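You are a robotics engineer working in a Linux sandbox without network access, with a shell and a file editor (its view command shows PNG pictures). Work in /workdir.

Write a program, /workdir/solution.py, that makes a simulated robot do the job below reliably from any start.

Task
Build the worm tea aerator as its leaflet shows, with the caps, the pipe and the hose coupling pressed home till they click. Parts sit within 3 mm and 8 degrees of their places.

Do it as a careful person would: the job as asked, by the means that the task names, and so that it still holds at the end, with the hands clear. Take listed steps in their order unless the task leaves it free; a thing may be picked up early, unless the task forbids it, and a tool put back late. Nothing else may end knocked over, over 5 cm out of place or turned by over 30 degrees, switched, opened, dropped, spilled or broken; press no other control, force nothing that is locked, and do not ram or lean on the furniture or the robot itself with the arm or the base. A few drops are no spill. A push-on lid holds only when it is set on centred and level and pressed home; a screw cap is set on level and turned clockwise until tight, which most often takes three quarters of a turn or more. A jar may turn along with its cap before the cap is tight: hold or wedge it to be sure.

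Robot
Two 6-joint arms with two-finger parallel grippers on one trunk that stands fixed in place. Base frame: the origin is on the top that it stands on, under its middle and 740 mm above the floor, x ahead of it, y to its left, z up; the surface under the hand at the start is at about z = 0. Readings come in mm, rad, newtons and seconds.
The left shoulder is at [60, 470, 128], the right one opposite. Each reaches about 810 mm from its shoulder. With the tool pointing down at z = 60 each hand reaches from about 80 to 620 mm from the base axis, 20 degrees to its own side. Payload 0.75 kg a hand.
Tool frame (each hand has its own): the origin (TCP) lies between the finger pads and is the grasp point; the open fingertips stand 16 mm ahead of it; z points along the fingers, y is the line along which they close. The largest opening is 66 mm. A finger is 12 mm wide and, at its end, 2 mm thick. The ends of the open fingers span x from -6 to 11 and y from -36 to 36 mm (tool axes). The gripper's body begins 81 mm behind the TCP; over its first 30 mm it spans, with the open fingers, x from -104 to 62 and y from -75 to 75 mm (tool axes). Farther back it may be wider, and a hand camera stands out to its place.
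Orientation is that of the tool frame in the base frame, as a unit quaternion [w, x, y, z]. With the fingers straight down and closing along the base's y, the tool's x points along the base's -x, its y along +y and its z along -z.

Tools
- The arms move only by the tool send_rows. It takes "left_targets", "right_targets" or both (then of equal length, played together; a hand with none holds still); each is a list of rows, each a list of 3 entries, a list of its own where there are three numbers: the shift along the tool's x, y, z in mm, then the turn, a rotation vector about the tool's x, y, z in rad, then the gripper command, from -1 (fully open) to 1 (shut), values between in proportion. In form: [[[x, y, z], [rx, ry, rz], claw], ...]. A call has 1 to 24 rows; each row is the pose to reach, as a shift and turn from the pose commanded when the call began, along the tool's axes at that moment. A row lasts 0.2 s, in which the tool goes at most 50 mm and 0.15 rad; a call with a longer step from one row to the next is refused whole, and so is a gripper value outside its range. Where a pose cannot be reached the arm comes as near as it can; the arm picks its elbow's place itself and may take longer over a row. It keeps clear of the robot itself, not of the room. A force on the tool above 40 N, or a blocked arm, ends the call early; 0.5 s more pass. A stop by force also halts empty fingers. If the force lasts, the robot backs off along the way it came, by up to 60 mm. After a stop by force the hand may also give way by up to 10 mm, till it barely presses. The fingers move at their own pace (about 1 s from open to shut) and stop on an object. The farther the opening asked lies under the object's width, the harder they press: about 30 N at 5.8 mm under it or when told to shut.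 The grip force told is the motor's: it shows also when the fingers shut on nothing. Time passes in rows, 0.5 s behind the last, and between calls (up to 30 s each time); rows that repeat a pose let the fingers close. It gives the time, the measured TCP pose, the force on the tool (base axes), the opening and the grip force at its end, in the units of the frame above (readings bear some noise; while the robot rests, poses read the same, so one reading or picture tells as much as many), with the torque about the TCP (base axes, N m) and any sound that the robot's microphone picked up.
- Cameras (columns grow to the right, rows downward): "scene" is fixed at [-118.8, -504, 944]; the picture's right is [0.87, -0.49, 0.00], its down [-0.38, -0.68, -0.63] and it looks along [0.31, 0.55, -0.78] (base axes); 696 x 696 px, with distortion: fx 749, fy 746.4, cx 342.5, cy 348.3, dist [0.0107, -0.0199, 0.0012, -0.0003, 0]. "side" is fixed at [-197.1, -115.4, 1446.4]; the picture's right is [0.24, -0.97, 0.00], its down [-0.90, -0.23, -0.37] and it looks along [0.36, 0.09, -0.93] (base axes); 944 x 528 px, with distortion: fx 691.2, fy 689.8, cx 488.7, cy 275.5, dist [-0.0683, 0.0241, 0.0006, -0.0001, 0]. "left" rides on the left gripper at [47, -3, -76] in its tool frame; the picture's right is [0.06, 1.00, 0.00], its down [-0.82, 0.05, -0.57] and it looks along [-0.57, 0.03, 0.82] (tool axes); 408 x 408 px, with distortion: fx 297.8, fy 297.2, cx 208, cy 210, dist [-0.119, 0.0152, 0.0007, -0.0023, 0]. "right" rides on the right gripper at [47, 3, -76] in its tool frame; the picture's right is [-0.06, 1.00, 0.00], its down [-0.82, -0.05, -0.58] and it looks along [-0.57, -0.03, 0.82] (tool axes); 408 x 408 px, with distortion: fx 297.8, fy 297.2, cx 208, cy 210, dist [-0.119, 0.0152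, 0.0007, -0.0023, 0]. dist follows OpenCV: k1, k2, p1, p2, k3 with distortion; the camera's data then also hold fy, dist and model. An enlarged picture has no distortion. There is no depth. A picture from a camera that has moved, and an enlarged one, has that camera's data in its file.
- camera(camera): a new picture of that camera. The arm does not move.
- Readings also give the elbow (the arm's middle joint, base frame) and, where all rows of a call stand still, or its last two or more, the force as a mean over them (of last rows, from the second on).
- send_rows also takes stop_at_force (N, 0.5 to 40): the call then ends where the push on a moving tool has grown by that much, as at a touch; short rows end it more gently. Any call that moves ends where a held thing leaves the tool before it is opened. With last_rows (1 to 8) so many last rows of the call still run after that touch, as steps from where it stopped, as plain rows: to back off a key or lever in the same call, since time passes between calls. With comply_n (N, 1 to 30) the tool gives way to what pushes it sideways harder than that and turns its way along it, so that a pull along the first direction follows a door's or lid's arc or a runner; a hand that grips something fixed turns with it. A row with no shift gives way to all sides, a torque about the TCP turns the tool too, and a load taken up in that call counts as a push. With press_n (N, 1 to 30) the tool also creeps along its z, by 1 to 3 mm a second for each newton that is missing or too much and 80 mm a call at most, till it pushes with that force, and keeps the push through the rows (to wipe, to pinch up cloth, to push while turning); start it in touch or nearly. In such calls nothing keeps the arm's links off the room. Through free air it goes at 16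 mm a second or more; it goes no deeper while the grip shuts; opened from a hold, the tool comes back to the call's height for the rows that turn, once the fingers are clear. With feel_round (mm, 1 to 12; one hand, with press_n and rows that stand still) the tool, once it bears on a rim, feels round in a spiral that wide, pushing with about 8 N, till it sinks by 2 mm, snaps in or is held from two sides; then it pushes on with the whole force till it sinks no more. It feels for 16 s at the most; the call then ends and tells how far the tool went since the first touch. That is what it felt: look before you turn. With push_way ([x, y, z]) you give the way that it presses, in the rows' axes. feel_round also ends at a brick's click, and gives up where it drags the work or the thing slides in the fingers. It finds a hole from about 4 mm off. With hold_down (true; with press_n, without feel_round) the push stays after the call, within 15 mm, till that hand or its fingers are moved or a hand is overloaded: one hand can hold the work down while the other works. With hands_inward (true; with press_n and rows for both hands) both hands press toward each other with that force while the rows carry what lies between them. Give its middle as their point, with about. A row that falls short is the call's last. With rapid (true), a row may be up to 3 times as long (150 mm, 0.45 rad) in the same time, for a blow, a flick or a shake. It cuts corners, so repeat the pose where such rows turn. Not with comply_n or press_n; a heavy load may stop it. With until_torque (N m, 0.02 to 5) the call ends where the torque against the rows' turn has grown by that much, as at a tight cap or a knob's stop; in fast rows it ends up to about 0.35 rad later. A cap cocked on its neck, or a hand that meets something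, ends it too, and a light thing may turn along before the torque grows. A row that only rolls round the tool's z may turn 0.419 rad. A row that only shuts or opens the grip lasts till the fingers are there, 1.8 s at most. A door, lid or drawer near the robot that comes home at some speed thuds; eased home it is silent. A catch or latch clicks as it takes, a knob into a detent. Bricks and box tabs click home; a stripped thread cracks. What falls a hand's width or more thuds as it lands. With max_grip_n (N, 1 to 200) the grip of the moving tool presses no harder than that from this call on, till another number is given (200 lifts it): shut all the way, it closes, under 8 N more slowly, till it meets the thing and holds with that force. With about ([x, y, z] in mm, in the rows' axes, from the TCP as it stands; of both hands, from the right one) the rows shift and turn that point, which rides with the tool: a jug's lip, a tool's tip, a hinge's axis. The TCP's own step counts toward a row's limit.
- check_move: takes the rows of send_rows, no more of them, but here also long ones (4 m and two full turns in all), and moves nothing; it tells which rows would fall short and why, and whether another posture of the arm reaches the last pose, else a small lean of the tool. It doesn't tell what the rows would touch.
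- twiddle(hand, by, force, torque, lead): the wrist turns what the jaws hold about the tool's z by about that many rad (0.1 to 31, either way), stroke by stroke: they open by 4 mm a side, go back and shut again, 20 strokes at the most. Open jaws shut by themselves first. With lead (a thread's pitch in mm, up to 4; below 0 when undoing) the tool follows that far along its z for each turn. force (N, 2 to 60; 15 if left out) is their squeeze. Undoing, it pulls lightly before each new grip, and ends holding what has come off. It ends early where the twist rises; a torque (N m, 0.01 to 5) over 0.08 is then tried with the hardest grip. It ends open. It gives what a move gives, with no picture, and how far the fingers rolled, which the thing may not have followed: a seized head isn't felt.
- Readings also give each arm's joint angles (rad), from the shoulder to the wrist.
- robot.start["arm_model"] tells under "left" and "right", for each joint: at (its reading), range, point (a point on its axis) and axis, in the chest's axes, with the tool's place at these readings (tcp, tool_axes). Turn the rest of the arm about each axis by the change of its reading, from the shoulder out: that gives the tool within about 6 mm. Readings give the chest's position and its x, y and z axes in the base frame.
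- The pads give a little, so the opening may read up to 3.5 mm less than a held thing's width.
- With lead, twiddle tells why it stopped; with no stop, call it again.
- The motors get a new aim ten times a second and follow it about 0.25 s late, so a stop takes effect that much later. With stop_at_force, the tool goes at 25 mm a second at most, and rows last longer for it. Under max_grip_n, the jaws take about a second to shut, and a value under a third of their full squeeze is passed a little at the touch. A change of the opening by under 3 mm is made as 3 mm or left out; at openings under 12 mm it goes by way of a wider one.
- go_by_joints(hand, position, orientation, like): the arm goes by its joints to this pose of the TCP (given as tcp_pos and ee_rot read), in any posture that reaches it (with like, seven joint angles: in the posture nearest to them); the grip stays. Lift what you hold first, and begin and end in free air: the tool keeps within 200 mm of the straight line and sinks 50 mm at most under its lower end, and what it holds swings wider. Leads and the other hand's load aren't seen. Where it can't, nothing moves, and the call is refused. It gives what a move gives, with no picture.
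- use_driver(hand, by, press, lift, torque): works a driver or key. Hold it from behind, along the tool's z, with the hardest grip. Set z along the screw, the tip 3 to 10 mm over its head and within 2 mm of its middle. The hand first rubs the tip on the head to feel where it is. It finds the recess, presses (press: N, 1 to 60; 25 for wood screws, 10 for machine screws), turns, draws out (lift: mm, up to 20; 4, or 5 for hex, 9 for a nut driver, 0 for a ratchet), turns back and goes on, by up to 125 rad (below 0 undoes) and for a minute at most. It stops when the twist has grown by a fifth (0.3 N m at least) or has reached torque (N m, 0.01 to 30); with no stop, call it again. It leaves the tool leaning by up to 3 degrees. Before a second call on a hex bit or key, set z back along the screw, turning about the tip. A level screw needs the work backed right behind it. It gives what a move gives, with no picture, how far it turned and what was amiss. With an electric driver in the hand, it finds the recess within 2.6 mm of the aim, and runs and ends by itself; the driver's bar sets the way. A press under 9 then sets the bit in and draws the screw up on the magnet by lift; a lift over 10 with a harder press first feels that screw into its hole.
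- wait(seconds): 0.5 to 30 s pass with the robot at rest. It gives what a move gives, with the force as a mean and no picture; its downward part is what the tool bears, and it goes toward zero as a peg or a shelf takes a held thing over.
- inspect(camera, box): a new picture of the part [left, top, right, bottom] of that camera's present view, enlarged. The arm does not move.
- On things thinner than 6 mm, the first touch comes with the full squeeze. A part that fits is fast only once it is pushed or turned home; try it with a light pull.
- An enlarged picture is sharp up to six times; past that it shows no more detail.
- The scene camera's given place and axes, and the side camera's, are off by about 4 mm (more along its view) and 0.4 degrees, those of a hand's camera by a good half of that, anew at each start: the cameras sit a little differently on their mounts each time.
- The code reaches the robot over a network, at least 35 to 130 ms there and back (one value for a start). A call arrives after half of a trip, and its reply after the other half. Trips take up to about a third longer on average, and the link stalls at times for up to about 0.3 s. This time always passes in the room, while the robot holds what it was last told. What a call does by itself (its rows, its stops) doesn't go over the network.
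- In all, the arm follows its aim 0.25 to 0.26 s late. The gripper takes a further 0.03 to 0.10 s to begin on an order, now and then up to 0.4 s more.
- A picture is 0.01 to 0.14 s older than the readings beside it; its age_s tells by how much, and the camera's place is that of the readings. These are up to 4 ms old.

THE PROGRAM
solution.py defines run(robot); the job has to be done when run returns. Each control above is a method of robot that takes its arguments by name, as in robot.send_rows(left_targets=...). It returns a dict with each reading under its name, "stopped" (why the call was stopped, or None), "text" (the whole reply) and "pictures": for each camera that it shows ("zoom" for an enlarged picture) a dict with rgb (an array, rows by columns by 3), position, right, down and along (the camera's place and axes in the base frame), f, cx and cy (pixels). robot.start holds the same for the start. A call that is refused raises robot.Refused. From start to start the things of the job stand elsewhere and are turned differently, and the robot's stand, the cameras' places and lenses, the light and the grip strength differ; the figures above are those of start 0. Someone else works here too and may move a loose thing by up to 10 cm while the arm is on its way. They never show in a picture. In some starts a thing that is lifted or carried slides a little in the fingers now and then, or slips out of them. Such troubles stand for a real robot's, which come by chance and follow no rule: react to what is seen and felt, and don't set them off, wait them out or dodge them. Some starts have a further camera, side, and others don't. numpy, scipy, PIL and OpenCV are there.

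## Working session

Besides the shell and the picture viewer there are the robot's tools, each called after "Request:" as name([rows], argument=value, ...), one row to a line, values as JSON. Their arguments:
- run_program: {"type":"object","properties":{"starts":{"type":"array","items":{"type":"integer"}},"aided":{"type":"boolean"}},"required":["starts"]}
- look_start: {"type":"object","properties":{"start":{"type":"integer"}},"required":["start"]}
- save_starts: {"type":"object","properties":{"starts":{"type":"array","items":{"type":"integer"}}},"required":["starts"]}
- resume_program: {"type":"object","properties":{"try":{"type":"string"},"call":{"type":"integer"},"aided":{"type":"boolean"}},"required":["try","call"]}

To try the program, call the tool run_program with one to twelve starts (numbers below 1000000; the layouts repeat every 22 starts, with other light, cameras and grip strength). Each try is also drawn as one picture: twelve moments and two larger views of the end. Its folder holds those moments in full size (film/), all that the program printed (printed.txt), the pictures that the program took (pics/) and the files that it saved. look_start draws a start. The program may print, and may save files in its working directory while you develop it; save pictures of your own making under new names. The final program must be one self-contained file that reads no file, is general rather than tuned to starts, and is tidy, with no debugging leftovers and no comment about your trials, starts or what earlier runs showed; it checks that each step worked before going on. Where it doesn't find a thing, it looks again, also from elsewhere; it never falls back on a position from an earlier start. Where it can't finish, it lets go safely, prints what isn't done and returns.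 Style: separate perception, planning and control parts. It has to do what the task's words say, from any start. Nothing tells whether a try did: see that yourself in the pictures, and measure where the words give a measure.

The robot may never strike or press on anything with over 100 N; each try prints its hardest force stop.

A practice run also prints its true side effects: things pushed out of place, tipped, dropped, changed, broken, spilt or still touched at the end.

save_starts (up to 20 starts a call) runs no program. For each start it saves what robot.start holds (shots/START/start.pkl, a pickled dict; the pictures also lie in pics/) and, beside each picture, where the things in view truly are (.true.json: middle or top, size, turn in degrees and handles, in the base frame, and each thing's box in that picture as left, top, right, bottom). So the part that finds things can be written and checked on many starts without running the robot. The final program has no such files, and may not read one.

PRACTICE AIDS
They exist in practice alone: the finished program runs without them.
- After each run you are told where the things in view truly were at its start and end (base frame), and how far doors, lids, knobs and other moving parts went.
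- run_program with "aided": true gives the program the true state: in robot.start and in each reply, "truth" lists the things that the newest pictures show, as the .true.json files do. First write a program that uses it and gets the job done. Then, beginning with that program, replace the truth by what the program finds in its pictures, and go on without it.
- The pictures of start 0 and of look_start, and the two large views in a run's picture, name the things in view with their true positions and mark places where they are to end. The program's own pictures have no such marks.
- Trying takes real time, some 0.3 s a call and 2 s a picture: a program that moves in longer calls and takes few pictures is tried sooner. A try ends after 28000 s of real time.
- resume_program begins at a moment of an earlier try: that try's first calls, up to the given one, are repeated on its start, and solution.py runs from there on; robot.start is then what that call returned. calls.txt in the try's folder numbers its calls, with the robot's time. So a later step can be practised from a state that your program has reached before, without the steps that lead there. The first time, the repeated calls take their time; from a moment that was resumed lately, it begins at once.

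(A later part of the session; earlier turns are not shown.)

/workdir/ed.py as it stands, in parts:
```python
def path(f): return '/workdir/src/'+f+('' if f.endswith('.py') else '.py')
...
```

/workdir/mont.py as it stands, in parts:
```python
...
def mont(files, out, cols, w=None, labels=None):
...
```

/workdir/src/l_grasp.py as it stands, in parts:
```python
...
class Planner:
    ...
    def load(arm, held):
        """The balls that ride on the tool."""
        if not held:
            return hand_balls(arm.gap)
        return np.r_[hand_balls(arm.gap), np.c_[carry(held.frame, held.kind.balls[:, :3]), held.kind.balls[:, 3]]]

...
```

Request:
run_program(starts=[150,151,153,154,156,157,158,159,160,161,162,177])

```text
start 150: the program ran to its end; ended at 1071 s after 739 calls; force stops 0; side effects: none; picture: runs/045_start150/film.png
truly, at the start (base frame, mm): rubber gasket middle [455.0, 327.0, 6.0], turned -91.0 degrees; air stone middle [394.0, 86.0, 14.0], turned -1.0 degrees; rubber gasket middle [455.0, 256.0, 6.0], turned 125.0 degrees; air stone middle [292.0, 291.0, 32.0], turned 7.0 degrees; rubber gasket middle [297.0, 401.0, 6.0], turned 91.0 degrees; air stone middle [283.0, 157.0, 32.0], turned -8.0 degrees; rubber gasket middle [396.0, 383.0, 6.0], turned 172.0 degrees; air stone middle [454.0, 100.0, 23.0], turned -150.0 degrees; spacer collar middle [200.0, -224.0, 20.0], turned 147.0 degrees; mesh basket middle [375.0, -326.0, 49.0], turned 73.0 degrees; basket lid middle [232.0, -345.0, 19.0], turned -98.0 degrees; stone cap middle [169.0, 209.0, 9.0], turned -151.0 degrees; stone cap middle [207.0, 147.0, 14.0], turned 2.0 degrees; stone cap middle [229.0, 393.0, 9.0], turned 28.0 degrees; stone cap middle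 [234.0, 91.0, 9.0], turned -139.0 degrees; air pipe middle [331.0, -430.0, 92.0], turned -98.0 degrees
truly, at the end (base frame, mm): rubber gasket middle [275.0, -91.0, 33.0], turned -112.0 degrees; air stone middle [274.0, 10.0, 62.0], turned -139.0 degrees; rubber gasket middle [375.0, -91.0, 33.0], turned 137.0 degrees; air stone middle [275.0, -91.0, 62.0], turned -55.0 degrees; rubber gasket middle [376.0, 10.0, 33.0], turned 50.0 degrees; air stone middle [375.0, 10.0, 62.0], turned -15.0 degrees; rubber gasket middle [275.0, 10.0, 33.0], turned 163.0 degrees; air stone middle [375.0, -91.0, 62.0], turned -122.0 degrees; spacer collar middle [325.0, -41.0, 56.0], turned -168.0 degrees; mesh basket middle [325.0, -41.0, 107.0], turned 152.0 degrees; basket lid middle [325.0, -41.0, 157.0], turned -76.0 degrees; stone cap middle [275.0, 10.0, 93.0], turned -25.0 degrees; stone cap middle [275.0, -90.0, 93.0], turned 102.0 degrees; stone cap middle [375.0, 10.0, 93.0], turned 25.0 degrees; stone cap middle [375.0, -90.0, 93.0], turned -161.0 degrees; air pipe middle [325.0, -40.0, 110.0], turned -48.0 degrees
The aerator is built.

start 151: the program ran to its end; ended at 1079 s after 565 calls; force stops 0; side effects: none; picture: runs/045_start151/film.png
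truly, at the start (base frame, mm): rubber gasket middle [507.0, 445.0, 6.0], turned 21.0 degrees; air stone middle [454.0, 242.0, 32.0], turned -89.0 degrees; rubber gasket middle [365.0, 321.0, 15.0], turned -90.0 degrees; air stone middle [377.0, 440.0, 14.0], turned -2.0 degrees; rubber gasket middle [333.0, 263.0, 15.0], turned -21.0 degrees; air stone middle [512.0, 295.0, 14.0], turned -95.0 degrees; rubber gasket middle [482.0, 393.0, 6.0], turned -100.0 degrees; air stone middle [502.0, 196.0, 14.0], turned 92.0 degrees; spacer collar middle [293.0, -408.0, 11.0], turned -129.0 degrees; mesh basket middle [390.0, -241.0, 49.0], turned -116.0 degrees; basket lid middle [315.0, -154.0, 19.0], turned 16.0 degrees; stone cap middle [327.0, 365.0, 18.0], turned -173.0 degrees; stone cap middle [251.0, 358.0, 9.0], turned 133.0 degrees; stone cap middle [249.0, 231.0, 9.0], turned -78.0 degrees; stone cap middle [263.0, 141.0, 9.0], turned -32.0 degrees; air pipe middle [419.0, -336.0, 92.0], turned -88.0 degrees
truly, at the end (base frame, mm): rubber gasket middle [425.0, -40.0, 33.0], turned -75.0 degrees; air stone middle [424.0, -40.0, 62.0], turned -70.0 degrees; rubber gasket middle [325.0, 60.0, 33.0], turned -123.0 degrees; air stone middle [324.0, -39.0, 62.0], turned 177.0 degrees; rubber gasket middle [425.0, 60.0, 33.0], turned -33.0 degrees; air stone middle [325.0, 61.0, 62.0], turned 85.0 degrees; rubber gasket middle [325.0, -39.0, 33.0], turned -153.0 degrees; air stone middle [425.0, 59.0, 62.0], turned 116.0 degrees; spacer collar middle [375.0, 10.0, 56.0], turned -15.0 degrees; mesh basket middle [375.0, 10.0, 107.0], turned -139.0 degrees; basket lid middle [374.0, 11.0, 157.0], turned 28.0 degrees; stone cap middle [325.0, -40.0, 93.0], turned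 -168.0 degrees; stone cap middle [425.0, 60.0, 93.0], turned 73.0 degrees; stone cap middle [325.0, 60.0, 93.0], turned -84.0 degrees; stone cap middle [425.0, -40.0, 93.0], turned -39.0 degrees; air pipe middle [375.0, 10.0, 110.0], turned -52.0 degrees
The aerator is built.

start 153: the program ran to its end; ended at 853 s after 543 calls; force stops 0; side effects: none; picture: runs/045_start153/film.png
truly, at the start (base frame, mm): rubber gasket middle [322.0, 228.0, 15.0], turned 115.0 degrees; air stone middle [291.0, 145.0, 23.0], turned 171.0 degrees; rubber gasket middle [454.0, 164.0, 6.0], turned -86.0 degrees; air stone middle [380.0, 321.0, 32.0], turned -90.0 degrees; rubber gasket middle [456.0, 372.0, 6.0], turned 26.0 degrees; air stone middle [456.0, 443.0, 23.0], turned -85.0 degrees; rubber gasket middle [345.0, 451.0, 6.0], turned 11.0 degrees; air stone middle [456.0, 299.0, 23.0], turned -68.0 degrees; spacer collar middle [199.0, -360.0, 11.0], turned -134.0 degrees; mesh basket middle [440.0, -257.0, 46.0], turned 78.0 degrees; basket lid middle [243.0, -258.0, 19.0], turned -119.0 degrees; stone cap middle [200.0, 340.0, 9.0], turned -54.0 degrees; stone cap middle [242.0, 441.0, 9.0], turned -165.0 degrees; stone cap middle [198.0, 201.0, 9.0], turned -56.0 degrees; stone cap middle [256.0, 301.0, 18.0], turned -36.0 degrees; air pipe middle [380.0, -350.0, 92.0], turned -92.0 degrees
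truly, at the end (base frame, mm): rubber gasket middle [275.0, -40.0, 33.0], turned 104.0 degrees; air stone middle [275.0, 60.0, 62.0], turned 163.0 degrees; rubber gasket middle [375.0, -41.0, 33.0], turned -105.0 degrees; air stone middle [275.0, -40.0, 62.0], turned -133.0 degrees; rubber gasket middle [275.0, 60.0, 33.0], turned 27.0 degrees; air stone middle [375.0, 60.0, 62.0], turned -163.0 degrees; rubber gasket middle [375.0, 59.0, 33.0], turned -37.0 degrees; air stone middle [375.0, -41.0, 62.0], turned -87.0 degrees; spacer collar middle [325.0, 9.0, 56.0], turned 129.0 degrees; mesh basket middle [325.0, 9.0, 107.0], turned 127.0 degrees; basket lid middle [325.0, 10.0, 157.0], turned -65.0 degrees; stone cap middle [275.0, 60.0, 93.0], turned -118.0 degrees; stone cap middle [375.0, 60.0, 93.0], turned -177.0 degrees; stone cap middle [375.0, -40.0, 93.0], turned -97.0 degrees; stone cap middle [275.0, -40.0, 93.0], turned -62.0 degrees; air pipe middle [325.0, 10.0, 110.0], turned -52.0 degrees
The aerator is built.

start 154: the program ran to its end; ended at 925 s after 616 calls; force stops 0; side effects: none; picture: runs/045_start154/film.png
truly, at the start (base frame, mm): rubber gasket middle [288.0, 501.0, 6.0], turned -148.0 degrees; air stone middle [408.0, 496.0, 23.0], turned 101.0 degrees; rubber gasket middle [448.0, 339.0, 6.0], turned 68.0 degrees; air stone middle [357.0, 367.0, 32.0], turned -16.0 degrees; rubber gasket middle [444.0, 432.0, 6.0], turned 148.0 degrees; air stone middle [355.0, 490.0, 23.0], turned -20.0 degrees; rubber gasket middle [352.0, 243.0, 15.0], turned -11.0 degrees; air stone middle [285.0, 373.0, 32.0], turned -68.0 degrees; spacer collar middle [434.0, -76.0, 11.0], turned 46.0 degrees; mesh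 basket middle [328.0, -175.0, 49.0], turned -157.0 degrees; basket lid middle [205.0, -207.0, 18.0], turned -79.0 degrees; stone cap middle [201.0, 436.0, 9.0], turned -139.0 degrees; stone cap middle [196.0, 386.0, 9.0], turned -156.0 degrees; stone cap middle [202.0, 271.0, 9.0], turned 20.0 degrees; stone cap middle [226.0, 317.0, 18.0], turned 77.0 degrees; air pipe middle [368.0, -271.0, 92.0], turned -90.0 degrees
truly, at the end (base frame, mm): rubber gasket middle [275.0, 110.0, 33.0], turned 144.0 degrees; air stone middle [375.0, 9.0, 62.0], turned 41.0 degrees; rubber gasket middle [275.0, 10.0, 33.0], turned 21.0 degrees; air stone middle [275.0, 10.0, 62.0], turned -61.0 degrees; rubber gasket middle [375.0, 110.0, 33.0], turned 88.0 degrees; air stone middle [375.0, 110.0, 62.0], turned -73.0 degrees; rubber gasket middle [375.0, 10.0, 33.0], turned -29.0 degrees; air stone middle [276.0, 109.0, 62.0], turned -105.0 degrees; spacer collar middle [325.0, 60.0, 56.0], turned 93.0 degrees; mesh basket middle [325.0, 59.0, 107.0], turned -96.0 degrees; basket lid middle [325.0, 60.0, 157.0], turned 166.0 degrees; stone cap middle [275.0, 110.0, 93.0], turned 159.0 degrees; stone cap middle [375.0, 110.0, 93.0], turned 172.0 degrees; stone cap middle [375.0, 10.0, 93.0], turned -40.0 degrees; stone cap middle [275.0, 10.0, 93.0], turned 79.0 degrees; air pipe middle [325.0, 60.0, 110.0], turned -60.0 degrees
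The aerator is built.

start 156: the program ran to its end; ended at 1064 s after 640 calls; force stops 0; side effects: none; picture: runs/045_start156/film.png
truly, at the start (base frame, mm): rubber gasket middle [454.0, 200.0, 6.0], turned 165.0 degrees; air stone middle [322.0, 315.0, 32.0], turned 117.0 degrees; rubber gasket middle [322.0, 397.0, 6.0], turned 145.0 degrees; air stone middle [350.0, 239.0, 32.0], turned -4.0 degrees; rubber gasket middle [321.0, 185.0, 15.0], turned 4.0 degrees; air stone middle [432.0, 379.0, 23.0], turned 29.0 degrees; rubber gasket middle [437.0, 112.0, 6.0], turned -24.0 degrees; air stone middle [403.0, 227.0, 32.0], turned -84.0 degrees; spacer collar middle [281.0, -287.0, 20.0], turned 21.0 degrees; mesh basket middle [346.0, -204.0, 49.0], turned -167.0 degrees; basket lid middle [209.0, -333.0, 16.0], turned 158.0 degrees; stone cap middle [274.0, 312.0, 18.0], turned -172.0 degrees; stone cap middle [225.0, 255.0, 18.0], turned 163.0 degrees; stone cap middle [269.0, 393.0, 9.0], turned -160.0 degrees; stone cap middle [171.0, 145.0, 9.0], turned -85.0 degrees; air pipe middle [382.0, -390.0, 92.0], turned -91.0 degrees
truly, at the end (base frame, mm): rubber gasket middle [275.0, -90.0, 33.0], turned 115.0 degrees; air stone middle [275.0, 11.0, 62.0], turned 83.0 degrees; rubber gasket middle [375.0, 10.0, 33.0], turned 107.0 degrees; air stone middle [275.0, -90.0, 62.0], turned -5.0 degrees; rubber gasket middle [275.0, 10.0, 33.0], turned 32.0 degrees; air stone middle [375.0, 11.0, 62.0], turned -12.0 degrees; rubber gasket middle [375.0, -90.0, 33.0], turned -71.0 degrees; air stone middle [375.0, -90.0, 62.0], turned -19.0 degrees; spacer collar middle [325.0, -39.0, 56.0], turned -7.0 degrees; mesh basket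 middle [324.0, -39.0, 107.0], turned -106.0 degrees; basket lid middle [324.0, -40.0, 157.0], turned 48.0 degrees; stone cap middle [275.0, -90.0, 93.0], turned -160.0 degrees; stone cap middle [375.0, -90.0, 93.0], turned 110.0 degrees; stone cap middle [375.0, 10.0, 93.0], turned 157.0 degrees; stone cap middle [275.0, 10.0, 93.0], turned -99.0 degrees; air pipe middle [325.0, -40.0, 110.0], turned -47.0 degrees
The aerator is built.

start 157: the program ran to its end; ended at 1035 s after 697 calls; force stops 0; side effects: none; picture: runs/045_start157/film.png
truly, at the start (base frame, mm): rubber gasket middle [369.0, 358.0, 15.0], turned 17.0 degrees; air stone middle [326.0, 436.0, 23.0], turned 172.0 degrees; rubber gasket middle [340.0, 294.0, 15.0], turned -136.0 degrees; air stone middle [435.0, 237.0, 23.0], turned -128.0 degrees; rubber gasket middle [424.0, 427.0, 6.0], turned 163.0 degrees; air stone middle [450.0, 301.0, 23.0], turned -101.0 degrees; rubber gasket middle [427.0, 149.0, 6.0], turned -47.0 degrees; air stone middle [323.0, 142.0, 15.0], turned 174.0 degrees; spacer collar middle [272.0, -168.0, 17.0], turned 154.0 degrees; mesh basket middle [376.0, -262.0, 49.0], turned 171.0 degrees; basket lid middle [215.0, -333.0, 16.0], turned 59.0 degrees; stone cap middle [211.0, 424.0, 9.0], turned 97.0 degrees; stone cap middle [203.0, 144.0, 9.0], turned 179.0 degrees; stone cap middle [296.0, 141.0, 9.0], turned -28.0 degrees; stone cap middle [197.0, 348.0, 9.0], turned -144.0 degrees; air pipe middle [404.0, -335.0, 92.0], turned -70.0 degrees
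truly, at the end (base frame, mm): rubber gasket middle [275.0, 60.0, 33.0], turned 34.0 degrees; air stone middle [376.0, 60.0, 62.0], turned 126.0 degrees; rubber gasket middle [275.0, -39.0, 33.0], turned -173.0 degrees; air stone middle [375.0, -40.0, 62.0], turned -169.0 degrees; rubber gasket middle [376.0, 60.0, 33.0], turned 102.0 degrees; air stone middle [275.0, -39.0, 62.0], turned -144.0 degrees; rubber gasket middle [375.0, -41.0, 33.0], turned -65.0 degrees; air stone middle [275.0, 60.0, 62.0], turned 96.0 degrees; spacer collar middle [325.0, 10.0, 56.0], turned 117.0 degrees; mesh basket middle [325.0, 10.0, 107.0], turned -116.0 degrees; basket lid middle [325.0, 11.0, 157.0], turned -47.0 degrees; stone cap middle [275.0, 61.0, 93.0], turned -82.0 degrees; stone cap middle [374.0, -40.0, 93.0], turned 155.0 degrees; stone cap middle [375.0, 60.0, 93.0], turned 109.0 degrees; stone cap middle [274.0, -39.0, 93.0], turned -37.0 degrees; air pipe middle [325.0, 10.0, 110.0], turned -41.0 degrees
The aerator is built.

start 158: the program ran to its end; ended at 887 s after 510 calls; force stops 0; side effects: none; picture: runs/045_start158/film.png
truly, at the start (base frame, mm): rubber gasket middle [393.0, 440.0, 6.0], turned 49.0 degrees; air stone middle [309.0, 439.0, 23.0], turned -33.0 degrees; rubber gasket middle [344.0, 301.0, 15.0], turned -172.0 degrees; air stone middle [407.0, 299.0, 23.0], turned -71.0 degrees; rubber gasket middle [326.0, 164.0, 13.0], turned 138.0 degrees; air stone middle [397.0, 145.0, 23.0], turned 102.0 degrees; rubber gasket middle [268.0, 361.0, 15.0], turned 131.0 degrees; air stone middle [343.0, 235.0, 32.0], turned -131.0 degrees; spacer collar middle [268.0, -330.0, 20.0], turned 42.0 degrees; mesh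 basket middle [352.0, -198.0, 49.0], turned -87.0 degrees; basket lid middle [154.0, -276.0, 16.0], turned 35.0 degrees; stone cap middle [155.0, 301.0, 13.0], turned 179.0 degrees; stone cap middle [145.0, 205.0, 9.0], turned -179.0 degrees; stone cap middle [209.0, 229.0, 18.0], turned -13.0 degrees; stone cap middle [216.0, 341.0, 18.0], turned -41.0 degrees; air pipe middle [317.0, -358.0, 92.0], turned -99.0 degrees
truly, at the end (base frame, mm): rubber gasket middle [326.0, 60.0, 33.0], turned -17.0 degrees; air stone middle [226.0, 60.0, 62.0], turned -94.0 degrees; rubber gasket middle [225.0, -40.0, 33.0], turned 147.0 degrees; air stone middle [325.0, 61.0, 62.0], turned -102.0 degrees; rubber gasket middle [325.0, -40.0, 33.0], turned 147.0 degrees; air stone middle [326.0, -40.0, 62.0], turned 78.0 degrees; rubber gasket middle [225.0, 60.0, 33.0], turned 105.0 degrees; air stone middle [225.0, -40.0, 62.0], turned -164.0 degrees; spacer collar middle [276.0, 11.0, 56.0], turned 118.0 degrees; mesh basket middle [275.0, 11.0, 107.0], turned -18.0 degrees; basket lid middle [275.0, 10.0, 157.0], turned -40.0 degrees; stone cap middle [225.0, 60.0, 93.0], turned -69.0 degrees; stone cap middle [225.0, -40.0, 93.0], turned 136.0 degrees; stone cap middle [325.0, -40.0, 93.0], turned 28.0 degrees; stone cap middle [325.0, 60.0, 93.0], turned -103.0 degrees; air pipe middle [275.0, 10.0, 110.0], turned -58.0 degrees
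The aerator is built.

start 159: the program ran to its end; ended at 885 s after 553 calls; force stops 0; side effects: none; picture: runs/045_start159/film.png
truly, at the start (base frame, mm): rubber gasket middle [356.0, 328.0, 15.0], turned 44.0 degrees; air stone middle [446.0, 318.0, 23.0], turned 87.0 degrees; rubber gasket middle [342.0, 266.0, 15.0], turned -123.0 degrees; air stone middle [426.0, 392.0, 23.0], turned 52.0 degrees; rubber gasket middle [438.0, 172.0, 6.0], turned 9.0 degrees; air stone middle [408.0, 241.0, 32.0], turned 60.0 degrees; rubber gasket middle [304.0, 387.0, 6.0], turned 9.0 degrees; air stone middle [349.0, 153.0, 32.0], turned 28.0 degrees; spacer collar middle [412.0, -462.0, 16.0], turned -7.0 degrees; mesh basket middle [443.0, -293.0, 40.0], turned -169.0 degrees; basket lid middle [201.0, -202.0, 15.0], turned 1.0 degrees; stone cap middle [215.0, 392.0, 9.0], turned 108.0 degrees; stone cap middle [197.0, 252.0, 9.0], turned 33.0 degrees; stone cap middle [266.0, 312.0, 18.0], turned 16.0 degrees; stone cap middle [424.0, 86.0, 9.0], turned -11.0 degrees; air pipe middle [369.0, -413.0, 92.0], turned -87.0 degrees
truly, at the end (base frame, mm): rubber gasket middle [376.0, -90.0, 33.0], turned -36.0 degrees; air stone middle [275.0, 10.0, 62.0], turned 42.0 degrees; rubber gasket middle [275.0, 10.0, 33.0], turned -145.0 degrees; air stone middle [375.0, 11.0, 62.0], turned 8.0 degrees; rubber gasket middle [276.0, -90.0, 33.0], turned -66.0 degrees; air stone middle [375.0, -89.0, 62.0], turned 76.0 degrees; rubber gasket middle [375.0, 11.0, 33.0], turned 2.0 degrees; air stone middle [275.0, -90.0, 62.0], turned -9.0 degrees; spacer collar middle [325.0, -40.0, 56.0], turned 90.0 degrees; mesh basket middle [326.0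, -40.0, 107.0], turned 179.0 degrees; basket lid middle [325.0, -40.0, 157.0], turned -19.0 degrees; stone cap middle [275.0, 10.0, 93.0], turned -50.0 degrees; stone cap middle [375.0, 10.0, 93.0], turned -10.0 degrees; stone cap middle [275.0, -90.0, 93.0], turned 30.0 degrees; stone cap middle [375.0, -90.0, 93.0], turned 4.0 degrees; air pipe middle [325.0, -40.0, 110.0], turned -39.0 degrees
The aerator is built.

start 160: the program ran to its end; ended at 971 s after 560 calls; force stops 0; side effects: none; picture: runs/045_start160/film.png
truly, at the start (base frame, mm): rubber gasket middle [453.0, 246.0, 6.0], turned 87.0 degrees; air stone middle [357.0, 191.0, 32.0], turned -162.0 degrees; rubber gasket middle [431.0, 308.0, 10.0], turned -83.0 degrees; air stone middle [342.0, 400.0, 23.0], turned -80.0 degrees; rubber gasket middle [305.0, 97.0, 6.0], turned 118.0 degrees; air stone middle [450.0, 101.0, 23.0], turned 168.0 degrees; rubber gasket middle [374.0, 104.0, 10.0], turned 94.0 degrees; air stone middle [309.0, 242.0, 32.0], turned 8.0 degrees; spacer collar middle [284.0, -273.0, 20.0], turned -53.0 degrees; mesh basket middle [389.0, -221.0, 49.0], turned 51.0 degrees; basket lid middle [201.0, -327.0, 17.0], turned -11.0 degrees; stone cap middle [199.0, 232.0, 9.0], turned 119.0 degrees; stone cap middle [202.0, 346.0, 9.0], turned -34.0 degrees; stone cap middle [253.0, 401.0, 9.0], turned -119.0 degrees; stone cap middle [196.0, 132.0, 9.0], turned 129.0 degrees; air pipe middle [384.0, -402.0, 92.0], turned -80.0 degrees
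truly, at the end (base frame, mm): rubber gasket middle [375.0, 10.0, 33.0], turned 61.0 degrees; air stone middle [375.0, 11.0, 62.0], turned -131.0 degrees; rubber gasket middle [275.0, 10.0, 33.0], turned -141.0 degrees; air stone middle [275.0, 11.0, 62.0], turned -131.0 degrees; rubber gasket middle [375.0, -90.0, 33.0], turned 71.0 degrees; air stone middle [375.0, -90.0, 62.0], turned 121.0 degrees; rubber gasket middle [275.0, -90.0, 33.0], turned 97.0 degrees; air stone middle [275.0, -90.0, 62.0], turned 11.0 degrees; spacer collar middle [325.0, -40.0, 56.0], turned 11.0 degrees; mesh basket middle [325.0, -39.0, 107.0], turned 117.0 degrees; basket lid middle [325.0, -40.0, 157.0], turned -127.0 degrees; stone cap middle [275.0, -90.0, 93.0], turned 64.0 degrees; stone cap middle [375.0, 10.0, 93.0], turned 89.0 degrees; stone cap middle [275.0, 10.0, 93.0], turned -105.0 degrees; stone cap middle [375.0, -90.0, 93.0], turned 91.0 degrees; air pipe middle [325.0, -40.0, 110.0], turned -34.0 degrees
The aerator is built.

start 161: the program ran to its end; ended at 957 s after 541 calls; force stops 0; side effects: none; picture: runs/045_start161/film.png
truly, at the start (base frame, mm): rubber gasket middle [347.0, 402.0, 6.0], turned -28.0 degrees; air stone middle [459.0, 234.0, 14.0], turned 93.0 degrees; rubber gasket middle [295.0, 201.0, 15.0], turned 25.0 degrees; air stone middle [406.0, 388.0, 23.0], turned 104.0 degrees; rubber gasket middle [459.0, 96.0, 6.0], turned -45.0 degrees; air stone middle [350.0, 211.0, 32.0], turned -55.0 degrees; rubber gasket middle [363.0, 109.0, 11.0], turned -150.0 degrees; air stone middle [453.0, 317.0, 23.0], turned 54.0 degrees; spacer collar middle [228.0, -388.0, 20.0], turned -84.0 degrees; mesh basket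 middle [394.0, -239.0, 49.0], turned 126.0 degrees; basket lid middle [195.0, -277.0, 15.0], turned -28.0 degrees; stone cap middle [197.0, 214.0, 9.0], turned 122.0 degrees; stone cap middle [231.0, 381.0, 9.0], turned -119.0 degrees; stone cap middle [223.0, 286.0, 18.0], turned -50.0 degrees; stone cap middle [200.0, 124.0, 9.0], turned 36.0 degrees; air pipe middle [375.0, -395.0, 92.0], turned -90.0 degrees
truly, at the end (base frame, mm): rubber gasket middle [375.0, 10.0, 33.0], turned -71.0 degrees; air stone middle [275.0, 10.0, 62.0], turned -101.0 degrees; rubber gasket middle [275.0, 10.0, 33.0], turned -21.0 degrees; air stone middle [375.0, 11.0, 62.0], turned 61.0 degrees; rubber gasket middle [275.0, -90.0, 33.0], turned -72.0 degrees; air stone middle [375.0, -90.0, 62.0], turned -120.0 degrees; rubber gasket middle [375.0, -89.0, 33.0], turned -136.0 degrees; air stone middle [275.0, -89.0, 62.0], turned -24.0 degrees; spacer collar middle [324.0, -40.0, 56.0], turned 43.0 degrees; mesh basket middle [325.0, -40.0, 107.0], turned -166.0 degrees; basket lid middle [325.0, -40.0, 157.0], turned 10.0 degrees; stone cap middle [375.0, 10.0, 93.0], turned 84.0 degrees; stone cap middle [275.0, 10.0, 93.0], turned -67.0 degrees; stone cap middle [275.0, -90.0, 93.0], turned -117.0 degrees; stone cap middle [375.0, -90.0, 93.0], turned 39.0 degrees; air pipe middle [325.0, -40.0, 110.0], turned -46.0 degrees
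The aerator is built.

start 162: the program ran to its end; ended at 1002 s after 646 calls; force stops 0; side effects: none; picture: runs/045_start162/film.png
truly, at the start (base frame, mm): rubber gasket middle [355.0, 327.0, 15.0], turned 106.0 degrees; air stone middle [445.0, 278.0, 14.0], turned -94.0 degrees; rubber gasket middle [385.0, 394.0, 6.0], turned -15.0 degrees; air stone middle [455.0, 150.0, 14.0], turned -93.0 degrees; rubber gasket middle [421.0, 249.0, 13.0], turned 114.0 degrees; air stone middle [307.0, 303.0, 32.0], turned -93.0 degrees; rubber gasket middle [290.0, 196.0, 15.0], turned 98.0 degrees; air stone middle [446.0, 95.0, 23.0], turned 117.0 degrees; spacer collar middle [381.0, -452.0, 11.0], turned -4.0 degrees; mesh basket middle [351.0, -183.0, 49.0], turned 86.0 degrees; basket lid middle [240.0, -193.0, 19.0], turned 62.0 degrees; stone cap middle [224.0, 317.0, 18.0], turned 45.0 degrees; stone cap middle [263.0, 128.0, 18.0], turned 131.0 degrees; stone cap middle [176.0, 211.0, 9.0], turned -173.0 degrees; stone cap middle [198.0, 90.0, 9.0], turned 154.0 degrees; air pipe middle [385.0, -363.0, 92.0], turned -87.0 degrees
truly, at the end (base frame, mm): rubber gasket middle [274.0, -90.0, 33.0], turned 17.0 degrees; air stone middle [276.0, 10.0, 62.0], turned 47.0 degrees; rubber gasket middle [375.0, 10.0, 33.0], turned -57.0 degrees; air stone middle [375.0, 10.0, 62.0], turned 50.0 degrees; rubber gasket middle [274.0, 10.0, 33.0], turned 8.0 degrees; air stone middle [274.0, -90.0, 62.0], turned -93.0 degrees; rubber gasket middle [375.0, -91.0, 33.0], turned 43.0 degrees; air stone middle [375.0, -89.0, 62.0], turned 131.0 degrees; spacer collar middle [325.0, -40.0, 56.0], turned 131.0 degrees; mesh basket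 middle [325.0, -40.0, 107.0], turned 54.0 degrees; basket lid middle [325.0, -40.0, 157.0], turned 18.0 degrees; stone cap middle [375.0, 10.0, 93.0], turned 4.0 degrees; stone cap middle [275.0, -90.0, 93.0], turned 105.0 degrees; stone cap middle [275.0, 10.0, 93.0], turned 3.0 degrees; stone cap middle [375.0, -90.0, 93.0], turned 128.0 degrees; air pipe middle [325.0, -40.0, 110.0], turned -44.0 degrees
The aerator is built.

start 177: the program ran to its end; ended at 995 s after 522 calls; force stops 0; side effects: none; picture: runs/045_start177/film.png
truly, at the start (base frame, mm): rubber gasket middle [406.0, 415.0, 13.0], turned 168.0 degrees; air stone middle [508.0, 397.0, 14.0], turned -94.0 degrees; rubber gasket middle [374.0, 280.0, 15.0], turned 176.0 degrees; air stone middle [468.0, 147.0, 23.0], turned -15.0 degrees; rubber gasket middle [495.0, 309.0, 6.0], turned 22.0 degrees; air stone middle [430.0, 259.0, 32.0], turned -90.0 degrees; rubber gasket middle [365.0, 197.0, 15.0], turned -90.0 degrees; air stone middle [418.0, 358.0, 32.0], turned 153.0 degrees; spacer collar middle [420.0, -404.0, 16.0], turned 65.0 degrees; mesh basket middle [429.0, -159.0, 49.0], turned -86.0 degrees; basket lid middle [252.0, -236.0, 17.0], turned -104.0 degrees; stone cap middle [311.0, 141.0, 9.0], turned 164.0 degrees; stone cap middle [292.0, 273.0, 18.0], turned 2.0 degrees; stone cap middle [289.0, 435.0, 9.0], turned 49.0 degrees; stone cap middle [254.0, 141.0, 9.0], turned 83.0 degrees; air pipe middle [400.0, -343.0, 92.0], turned -102.0 degrees
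truly, at the end (base frame, mm): rubber gasket middle [425.0, -40.0, 33.0], turned 37.0 degrees; air stone middle [325.0, 61.0, 62.0], turned 25.0 degrees; rubber gasket middle [325.0, 60.0, 33.0], turned -164.0 degrees; air stone middle [424.0, -40.0, 62.0], turned -8.0 degrees; rubber gasket middle [325.0, -40.0, 33.0], turned 11.0 degrees; air stone middle [325.0, -39.0, 62.0], turned -109.0 degrees; rubber gasket middle [425.0, 60.0, 33.0], turned -95.0 degrees; air stone middle [425.0, 60.0, 62.0], turned 167.0 degrees; spacer collar middle [375.0, 10.0, 56.0], turned -138.0 degrees; mesh basket middle [375.0, 10.0, 107.0], turned -24.0 degrees; basket lid middle [375.0, 11.0, 157.0], turned 161.0 degrees; stone cap middle [325.0, -40.0, 93.0], turned 125.0 degrees; stone cap middle [425.0, 60.0, 93.0], turned -6.0 degrees; stone cap middle [325.0, 60.0, 93.0], turned -10.0 degrees; stone cap middle [425.0, -40.0, 93.0], turned 75.0 degrees; air pipe middle [375.0, 10.0, 110.0], turned -65.0 degrees
The aerator is built.
```

```bash
cd /workdir; d=runs/045_start150; ls $d; ls $d/film | tail -5; ls $d/pics | tail -6; head -5 $d/calls.txt | cut -c1-250; cat $d/printed.txt; cat mont.py; for d in runs/045_start*; do echo "$d: pics $(ls $d/pics/*.png | wc -l) $(grep -oiE 'snap|pop|thud|left the tool|stopped[^;]*' $d/calls.txt | sort | uniq -c | tr '\n' ' ')"; done
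```

```text
calls.txt
film
film.png
pics
printed.txt
solution.py
07_496s.png
08_686s.png
09_809s.png
10_948s.png
11_1071s.png
777_right.json
777_right.png
779_right.json
779_right.png
794_right.json
794_right.png
1 0.8 s go_by_joints
2 1.6 s go_by_joints
3 3.6 s send_rows
4 6.4 s send_rows
5 10.4 s send_rows
The aerator is built.
import sys
from PIL import Image, ImageDraw
def mont(files, out, cols, w=None, labels=None):
    ims=[Image.open(f).convert('RGB') if isinstance(f,str) else Image.fromarray(f) for f in files]
    if w: ims=[i.resize((w,int(i.height*w/i.width)), Image.LANCZOS) for i in ims]
    W=max(i.width for i in ims);H=max(i.height for i in ims)
    rows=(len(ims)+cols-1)//cols
    M=Image.new('RGB',(W*cols,H*rows))
    for k,i in enumerate(ims):
        M.paste(i,((k%cols)*W,(k//cols)*H))
        lab = labels[k] if labels else (files[k][-28:] if isinstance(files[k],str) else str(k))
        ImageDraw.Draw(M).text(((k%cols)*W+3,(k//cols)*H+3),lab,fill=(255,255,0))
    M.save(out)
if __name__=='__main__':
    mont(sys.argv[4:],sys.argv[1],int(sys.argv[2]),int(sys.argv[3]) or None)
runs/045_start150: pics 141 
runs/045_start151: pics 138 
runs/045_start153: pics 131 
runs/045_start154: pics 131 
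runs/045_start156: pics 140 
runs/045_start157: pics 132 
runs/045_start158: pics 128 
runs/045_start159: pics 132 
runs/045_start160: pics 131 
runs/045_start161: pics 128 
runs/045_start162: pics 132 
runs/045_start177: pics 134 
```

```bash
cd /workdir && cat > tmp/endv.py <<'EOF'
import glob, os, sys, json, numpy as np
from PIL import Image
sys.path.insert(0,'/workdir')
from mont import mont
ds=sorted(glob.glob('runs/045_start*'))
last=[sorted(glob.glob(d+'/pics/*.png'),key=lambda f:int(os.path.basename(f).split('_')[0]))[-1] for d in ds]
mont(last,'tmp/m1.png',4,400,[d[-3:] for d in ds])
ends=[sorted(glob.glob(d+'/film/*.png'))[-1] for d in ds]
print(Image.open(ends[0]).size)
mont(ends,'tmp/m2.png',4,440,[d[-3:] for d in ds])
EOF
python3 tmp/endv.py
```

```text
(640, 400)
```

View /workdir/tmp/m1.png

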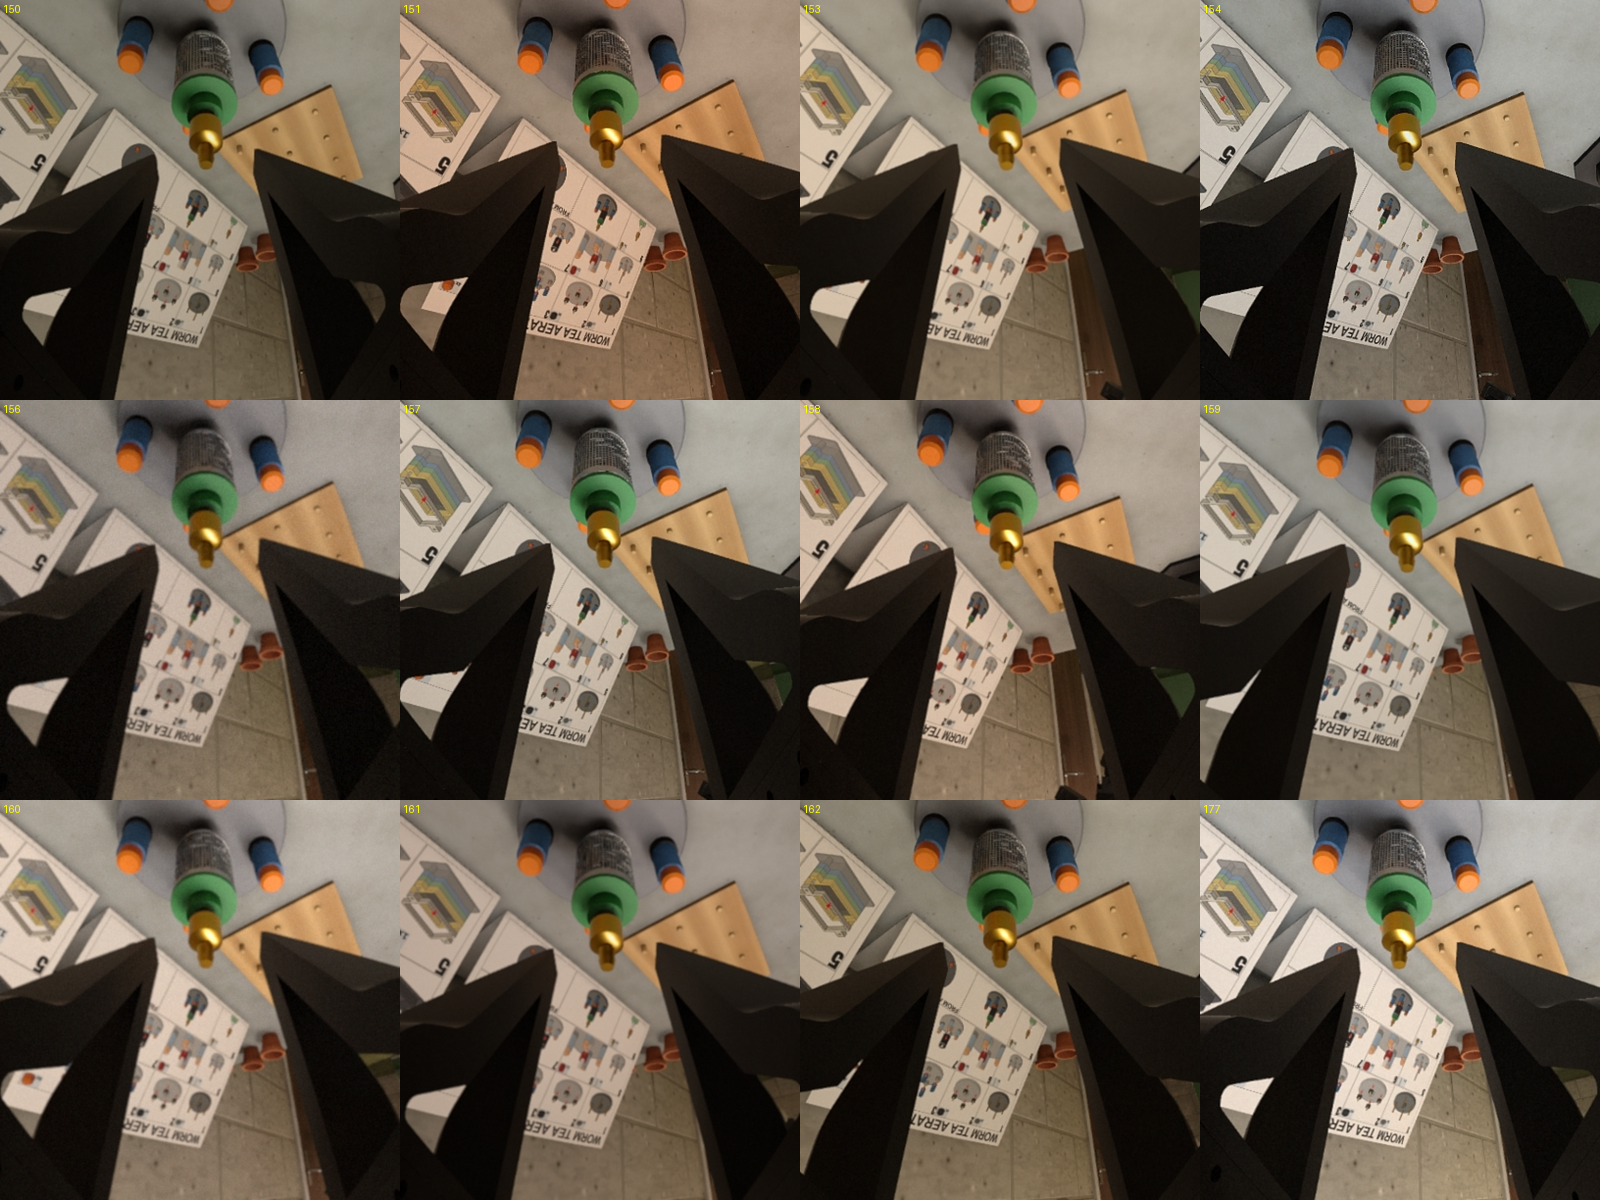

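View /workdir/tmp/m2.png

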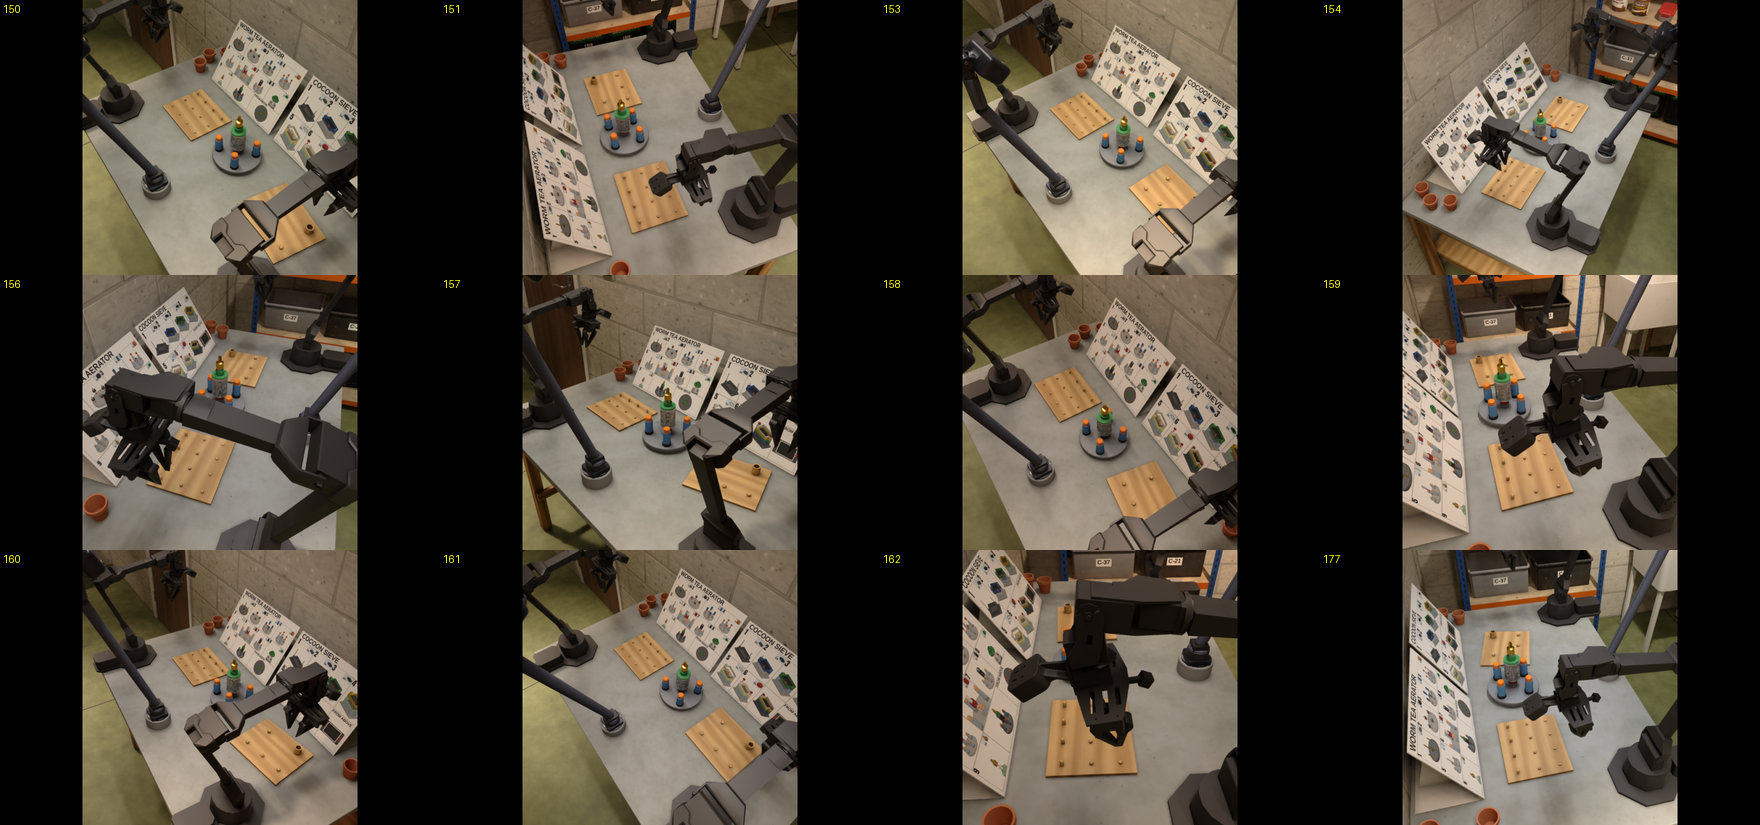

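```bash
cd /workdir && cat runs/045_start150/pics/794_right.json | head -30; cat > tmp/rec.py <<'EOF'
import glob, os, sys, json, numpy as np
for d in sorted(glob.glob('runs/045_start*')):
    fs=sorted(glob.glob(d+'/pics/*.json'),key=lambda f:int(os.path.basename(f).split('_')[0]))
    T={int(l.split()[0]):float(l.split()[1]) for l in open(d+'/calls.txt') if l.split()[0].isdigit()}
    out=[]
    for k,f in enumerate(fs):
        j=json.load(open(f)); n=int(os.path.basename(f).split('_')[0])
        p=np.array(j['position']); a=np.array(j['along'])
        out.append((k,n,os.path.basename(f)[:-5],T.get(n,-1),p,(10-p[2])/a[2]))
    print(d[-3:],' '.join('%d:%s(z%d,d%d)'%(k,nm,p[2],dist) for k,n,nm,t,p,dist in out if k>30 and p[2]>235 and k<len(out)-22))
EOF
python3 tmp/rec.py
```

```text
{"position": [238.6, -162.7, 362.3], "right": [-0.8269, 0.5622, 0.0125], "down": [0.3176, 0.4485, 0.8355], "along": [0.4641, 0.6949, -0.5494], "f": 297.8, "cx": 208.0, "cy": 210.0, "fy": 297.2, "dist": [-0.119, 0.0152, 0.0007, -0.0023, 0], "model": "radial", "age_s": 0.038}150 31:080_right(z347,d359) 72:268_left(z269,d332) 73:270_left(z269,d344) 74:273_left(z271,d333) 80:298_left(z261,d323) 86:323_left(z258,d317) 91:350_right(z275,d356) 96:378_left(z246,d399) 101:450_left(z278,d345) 109:536_right(z276,d357) 110:538_right(z326,d423) 111:540_right(z252,d353) 112:547_right(z257,d361) 113:549_right(z245,d346) 114:563_right(z357,d466) 117:574_right(z277,d676) 118:576_right(z264,d642)
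151 66:250_left(z267,d342) 72:275_left(z264,d337) 79:311_left(z264,d336) 84:345_right(z281,d362) 89:372_left(z253,d438) 94:398_left(z285,d367) 98:407_left(z274,d351) 99:409_left(z272,d349) 100:411_left(z274,d352) 105:434_left(z286,d369) 106:437_right(z330,d427) 107:439_right(z241,d414) 108:447_right(z246,d423) 110:464_right(z318,d561) 113:478_right(z276,d655) 114:480_right(z263,d626) 115:484_right(z269,d635)
153 31:079_right(z345,d357) 70:239_left(z259,d325) 76:265_left(z262,d328) 82:288_left(z259,d325) 87:316_left(z245,d406) 92:347_left(z279,d350) 97:422_left(z278,d350) 102:457_left(z278,d348) 103:461_right(z328,d422) 104:463_right(z240,d411) 105:470_right(z246,d426) 107:487_right(z358,d464)
154 59:213_left(z259,d340) 65:236_left(z258,d338) 71:260_left(z259,d338) 77:285_left(z257,d337) 84:318_left(z276,d362) 89:343_left(z277,d363) 94:404_left(z276,d362) 99:443_left(z276,d361) 100:446_right(z332,d414) 104:474_right(z319,d529) 107:485_right(z274,d600) 108:487_right(z263,d576)
156 31:082_right(z343,d354) 73:279_left(z261,d329) 79:301_left(z258,d324) 84:329_left(z241,d401) 89:356_left(z247,d414) 93:365_left(z267,d337) 94:368_left(z266,d333) 95:371_left(z267,d338) 100:396_left(z277,d350) 108:492_right(z282,d353) 109:494_right(z329,d410) 110:496_right(z255,d343) 111:502_right(z258,d346) 112:504_right(z244,d330) 113:518_right(z360,d453) 116:530_right(z279,d618) 117:532_right(z263,d577)
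157 31:082_right(z345,d355) 67:241_left(z260,d329) 73:266_left(z260,d327) 82:394_left(z262,d329) 87:422_right(z279,d354) 92:490_left(z282,d354) 97:537_left(z280,d353) 102:607_left(z279,d352) 103:610_right(z328,d419) 104:612_right(z241,d406) 105:619_right(z251,d426) 106:621_right(z235,d399) 107:634_right(z361,d464)
158 31:081_right(z346,d358) 61:215_left(z263,d335) 67:240_left(z262,d333) 73:264_left(z261,d330) 79:286_left(z262,d333) 84:319_left(z247,d421) 89:356_left(z281,d357) 94:396_left(z279,d356) 99:433_left(z280,d356) 100:436_right(z325,d416) 101:438_right(z251,d345) 102:445_right(z256,d354) 103:448_right(z243,d337) 104:459_right(z358,d461)
159 31:080_right(z343,d354) 53:170_left(z267,d336) 77:265_left(z260,d329) 83:289_left(z260,d330) 88:316_left(z247,d419) 93:342_left(z247,d416) 98:374_left(z280,d354) 103:461_left(z280,d354) 104:464_right(z335,d414) 105:466_right(z256,d338) 106:473_right(z260,d342) 107:475_right(z245,d328) 108:487_right(z369,d460)
160 73:271_left(z262,d335) 79:293_left(z260,d332) 84:321_left(z247,d423) 89:348_left(z247,d423) 94:388_left(z279,d357) 102:461_left(z277,d353) 103:464_right(z329,d405) 104:466_right(z254,d336) 105:473_right(z261,d342) 106:475_right(z247,d329) 107:489_right(z360,d444)
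161 31:080_right(z349,d362) 73:270_left(z262,d333) 79:296_left(z261,d328) 84:325_right(z283,d345) 89:356_left(z245,d414) 94:391_left(z278,d352) 99:445_left(z279,d354) 100:448_right(z330,d403) 101:450_right(z254,d332) 102:458_right(z260,d338) 103:460_right(z247,d324) 104:476_right(z363,d447)
162 71:266_left(z264,d341) 77:291_left(z264,d341) 82:322_right(z285,d362) 87:349_right(z286,d364) 92:377_left(z282,d364) 100:484_right(z285,d363) 101:486_right(z333,d424) 102:488_right(z254,d349) 103:495_right(z261,d358) 104:497_right(z249,d348) 105:509_right(z366,d469) 108:522_right(z278,d642) 109:525_right(z268,d628)
177 66:250_left(z265,d339) 72:275_left(z262,d336) 78:307_left(z261,d332) 83:335_right(z282,d365) 88:363_left(z248,d426) 93:388_left(z281,d363) 97:397_left(z273,d342) 98:400_left(z273,d350) 99:403_left(z272,d342) 104:429_left(z281,d359) 105:432_right(z326,d422) 106:434_right(z244,d428) 107:442_right(z249,d435) 108:448_right(z236,d417) 109:463_right(z317,d563)
```

```bash
cd /workdir && cat > tmp/rec2.py <<'EOF'
import glob, os, sys
sys.path.insert(0,'/workdir')
from mont import mont
F,L=[],[]
for s,a in ((150,72),(151,98),(156,93),(177,97)):
    fs=sorted(glob.glob('runs/045_start%d/pics/*.png'%s),key=lambda f:int(os.path.basename(f).split('_')[0]))
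    for k in range(a-4,a+3):
        F.append(fs[k]); L.append('%d %s'%(s,os.path.basename(fs[k])[:-4]))
mont(F,'tmp/m.png',7,260,L)
EOF
python3 tmp/rec2.py
```

```text
(no output)
```

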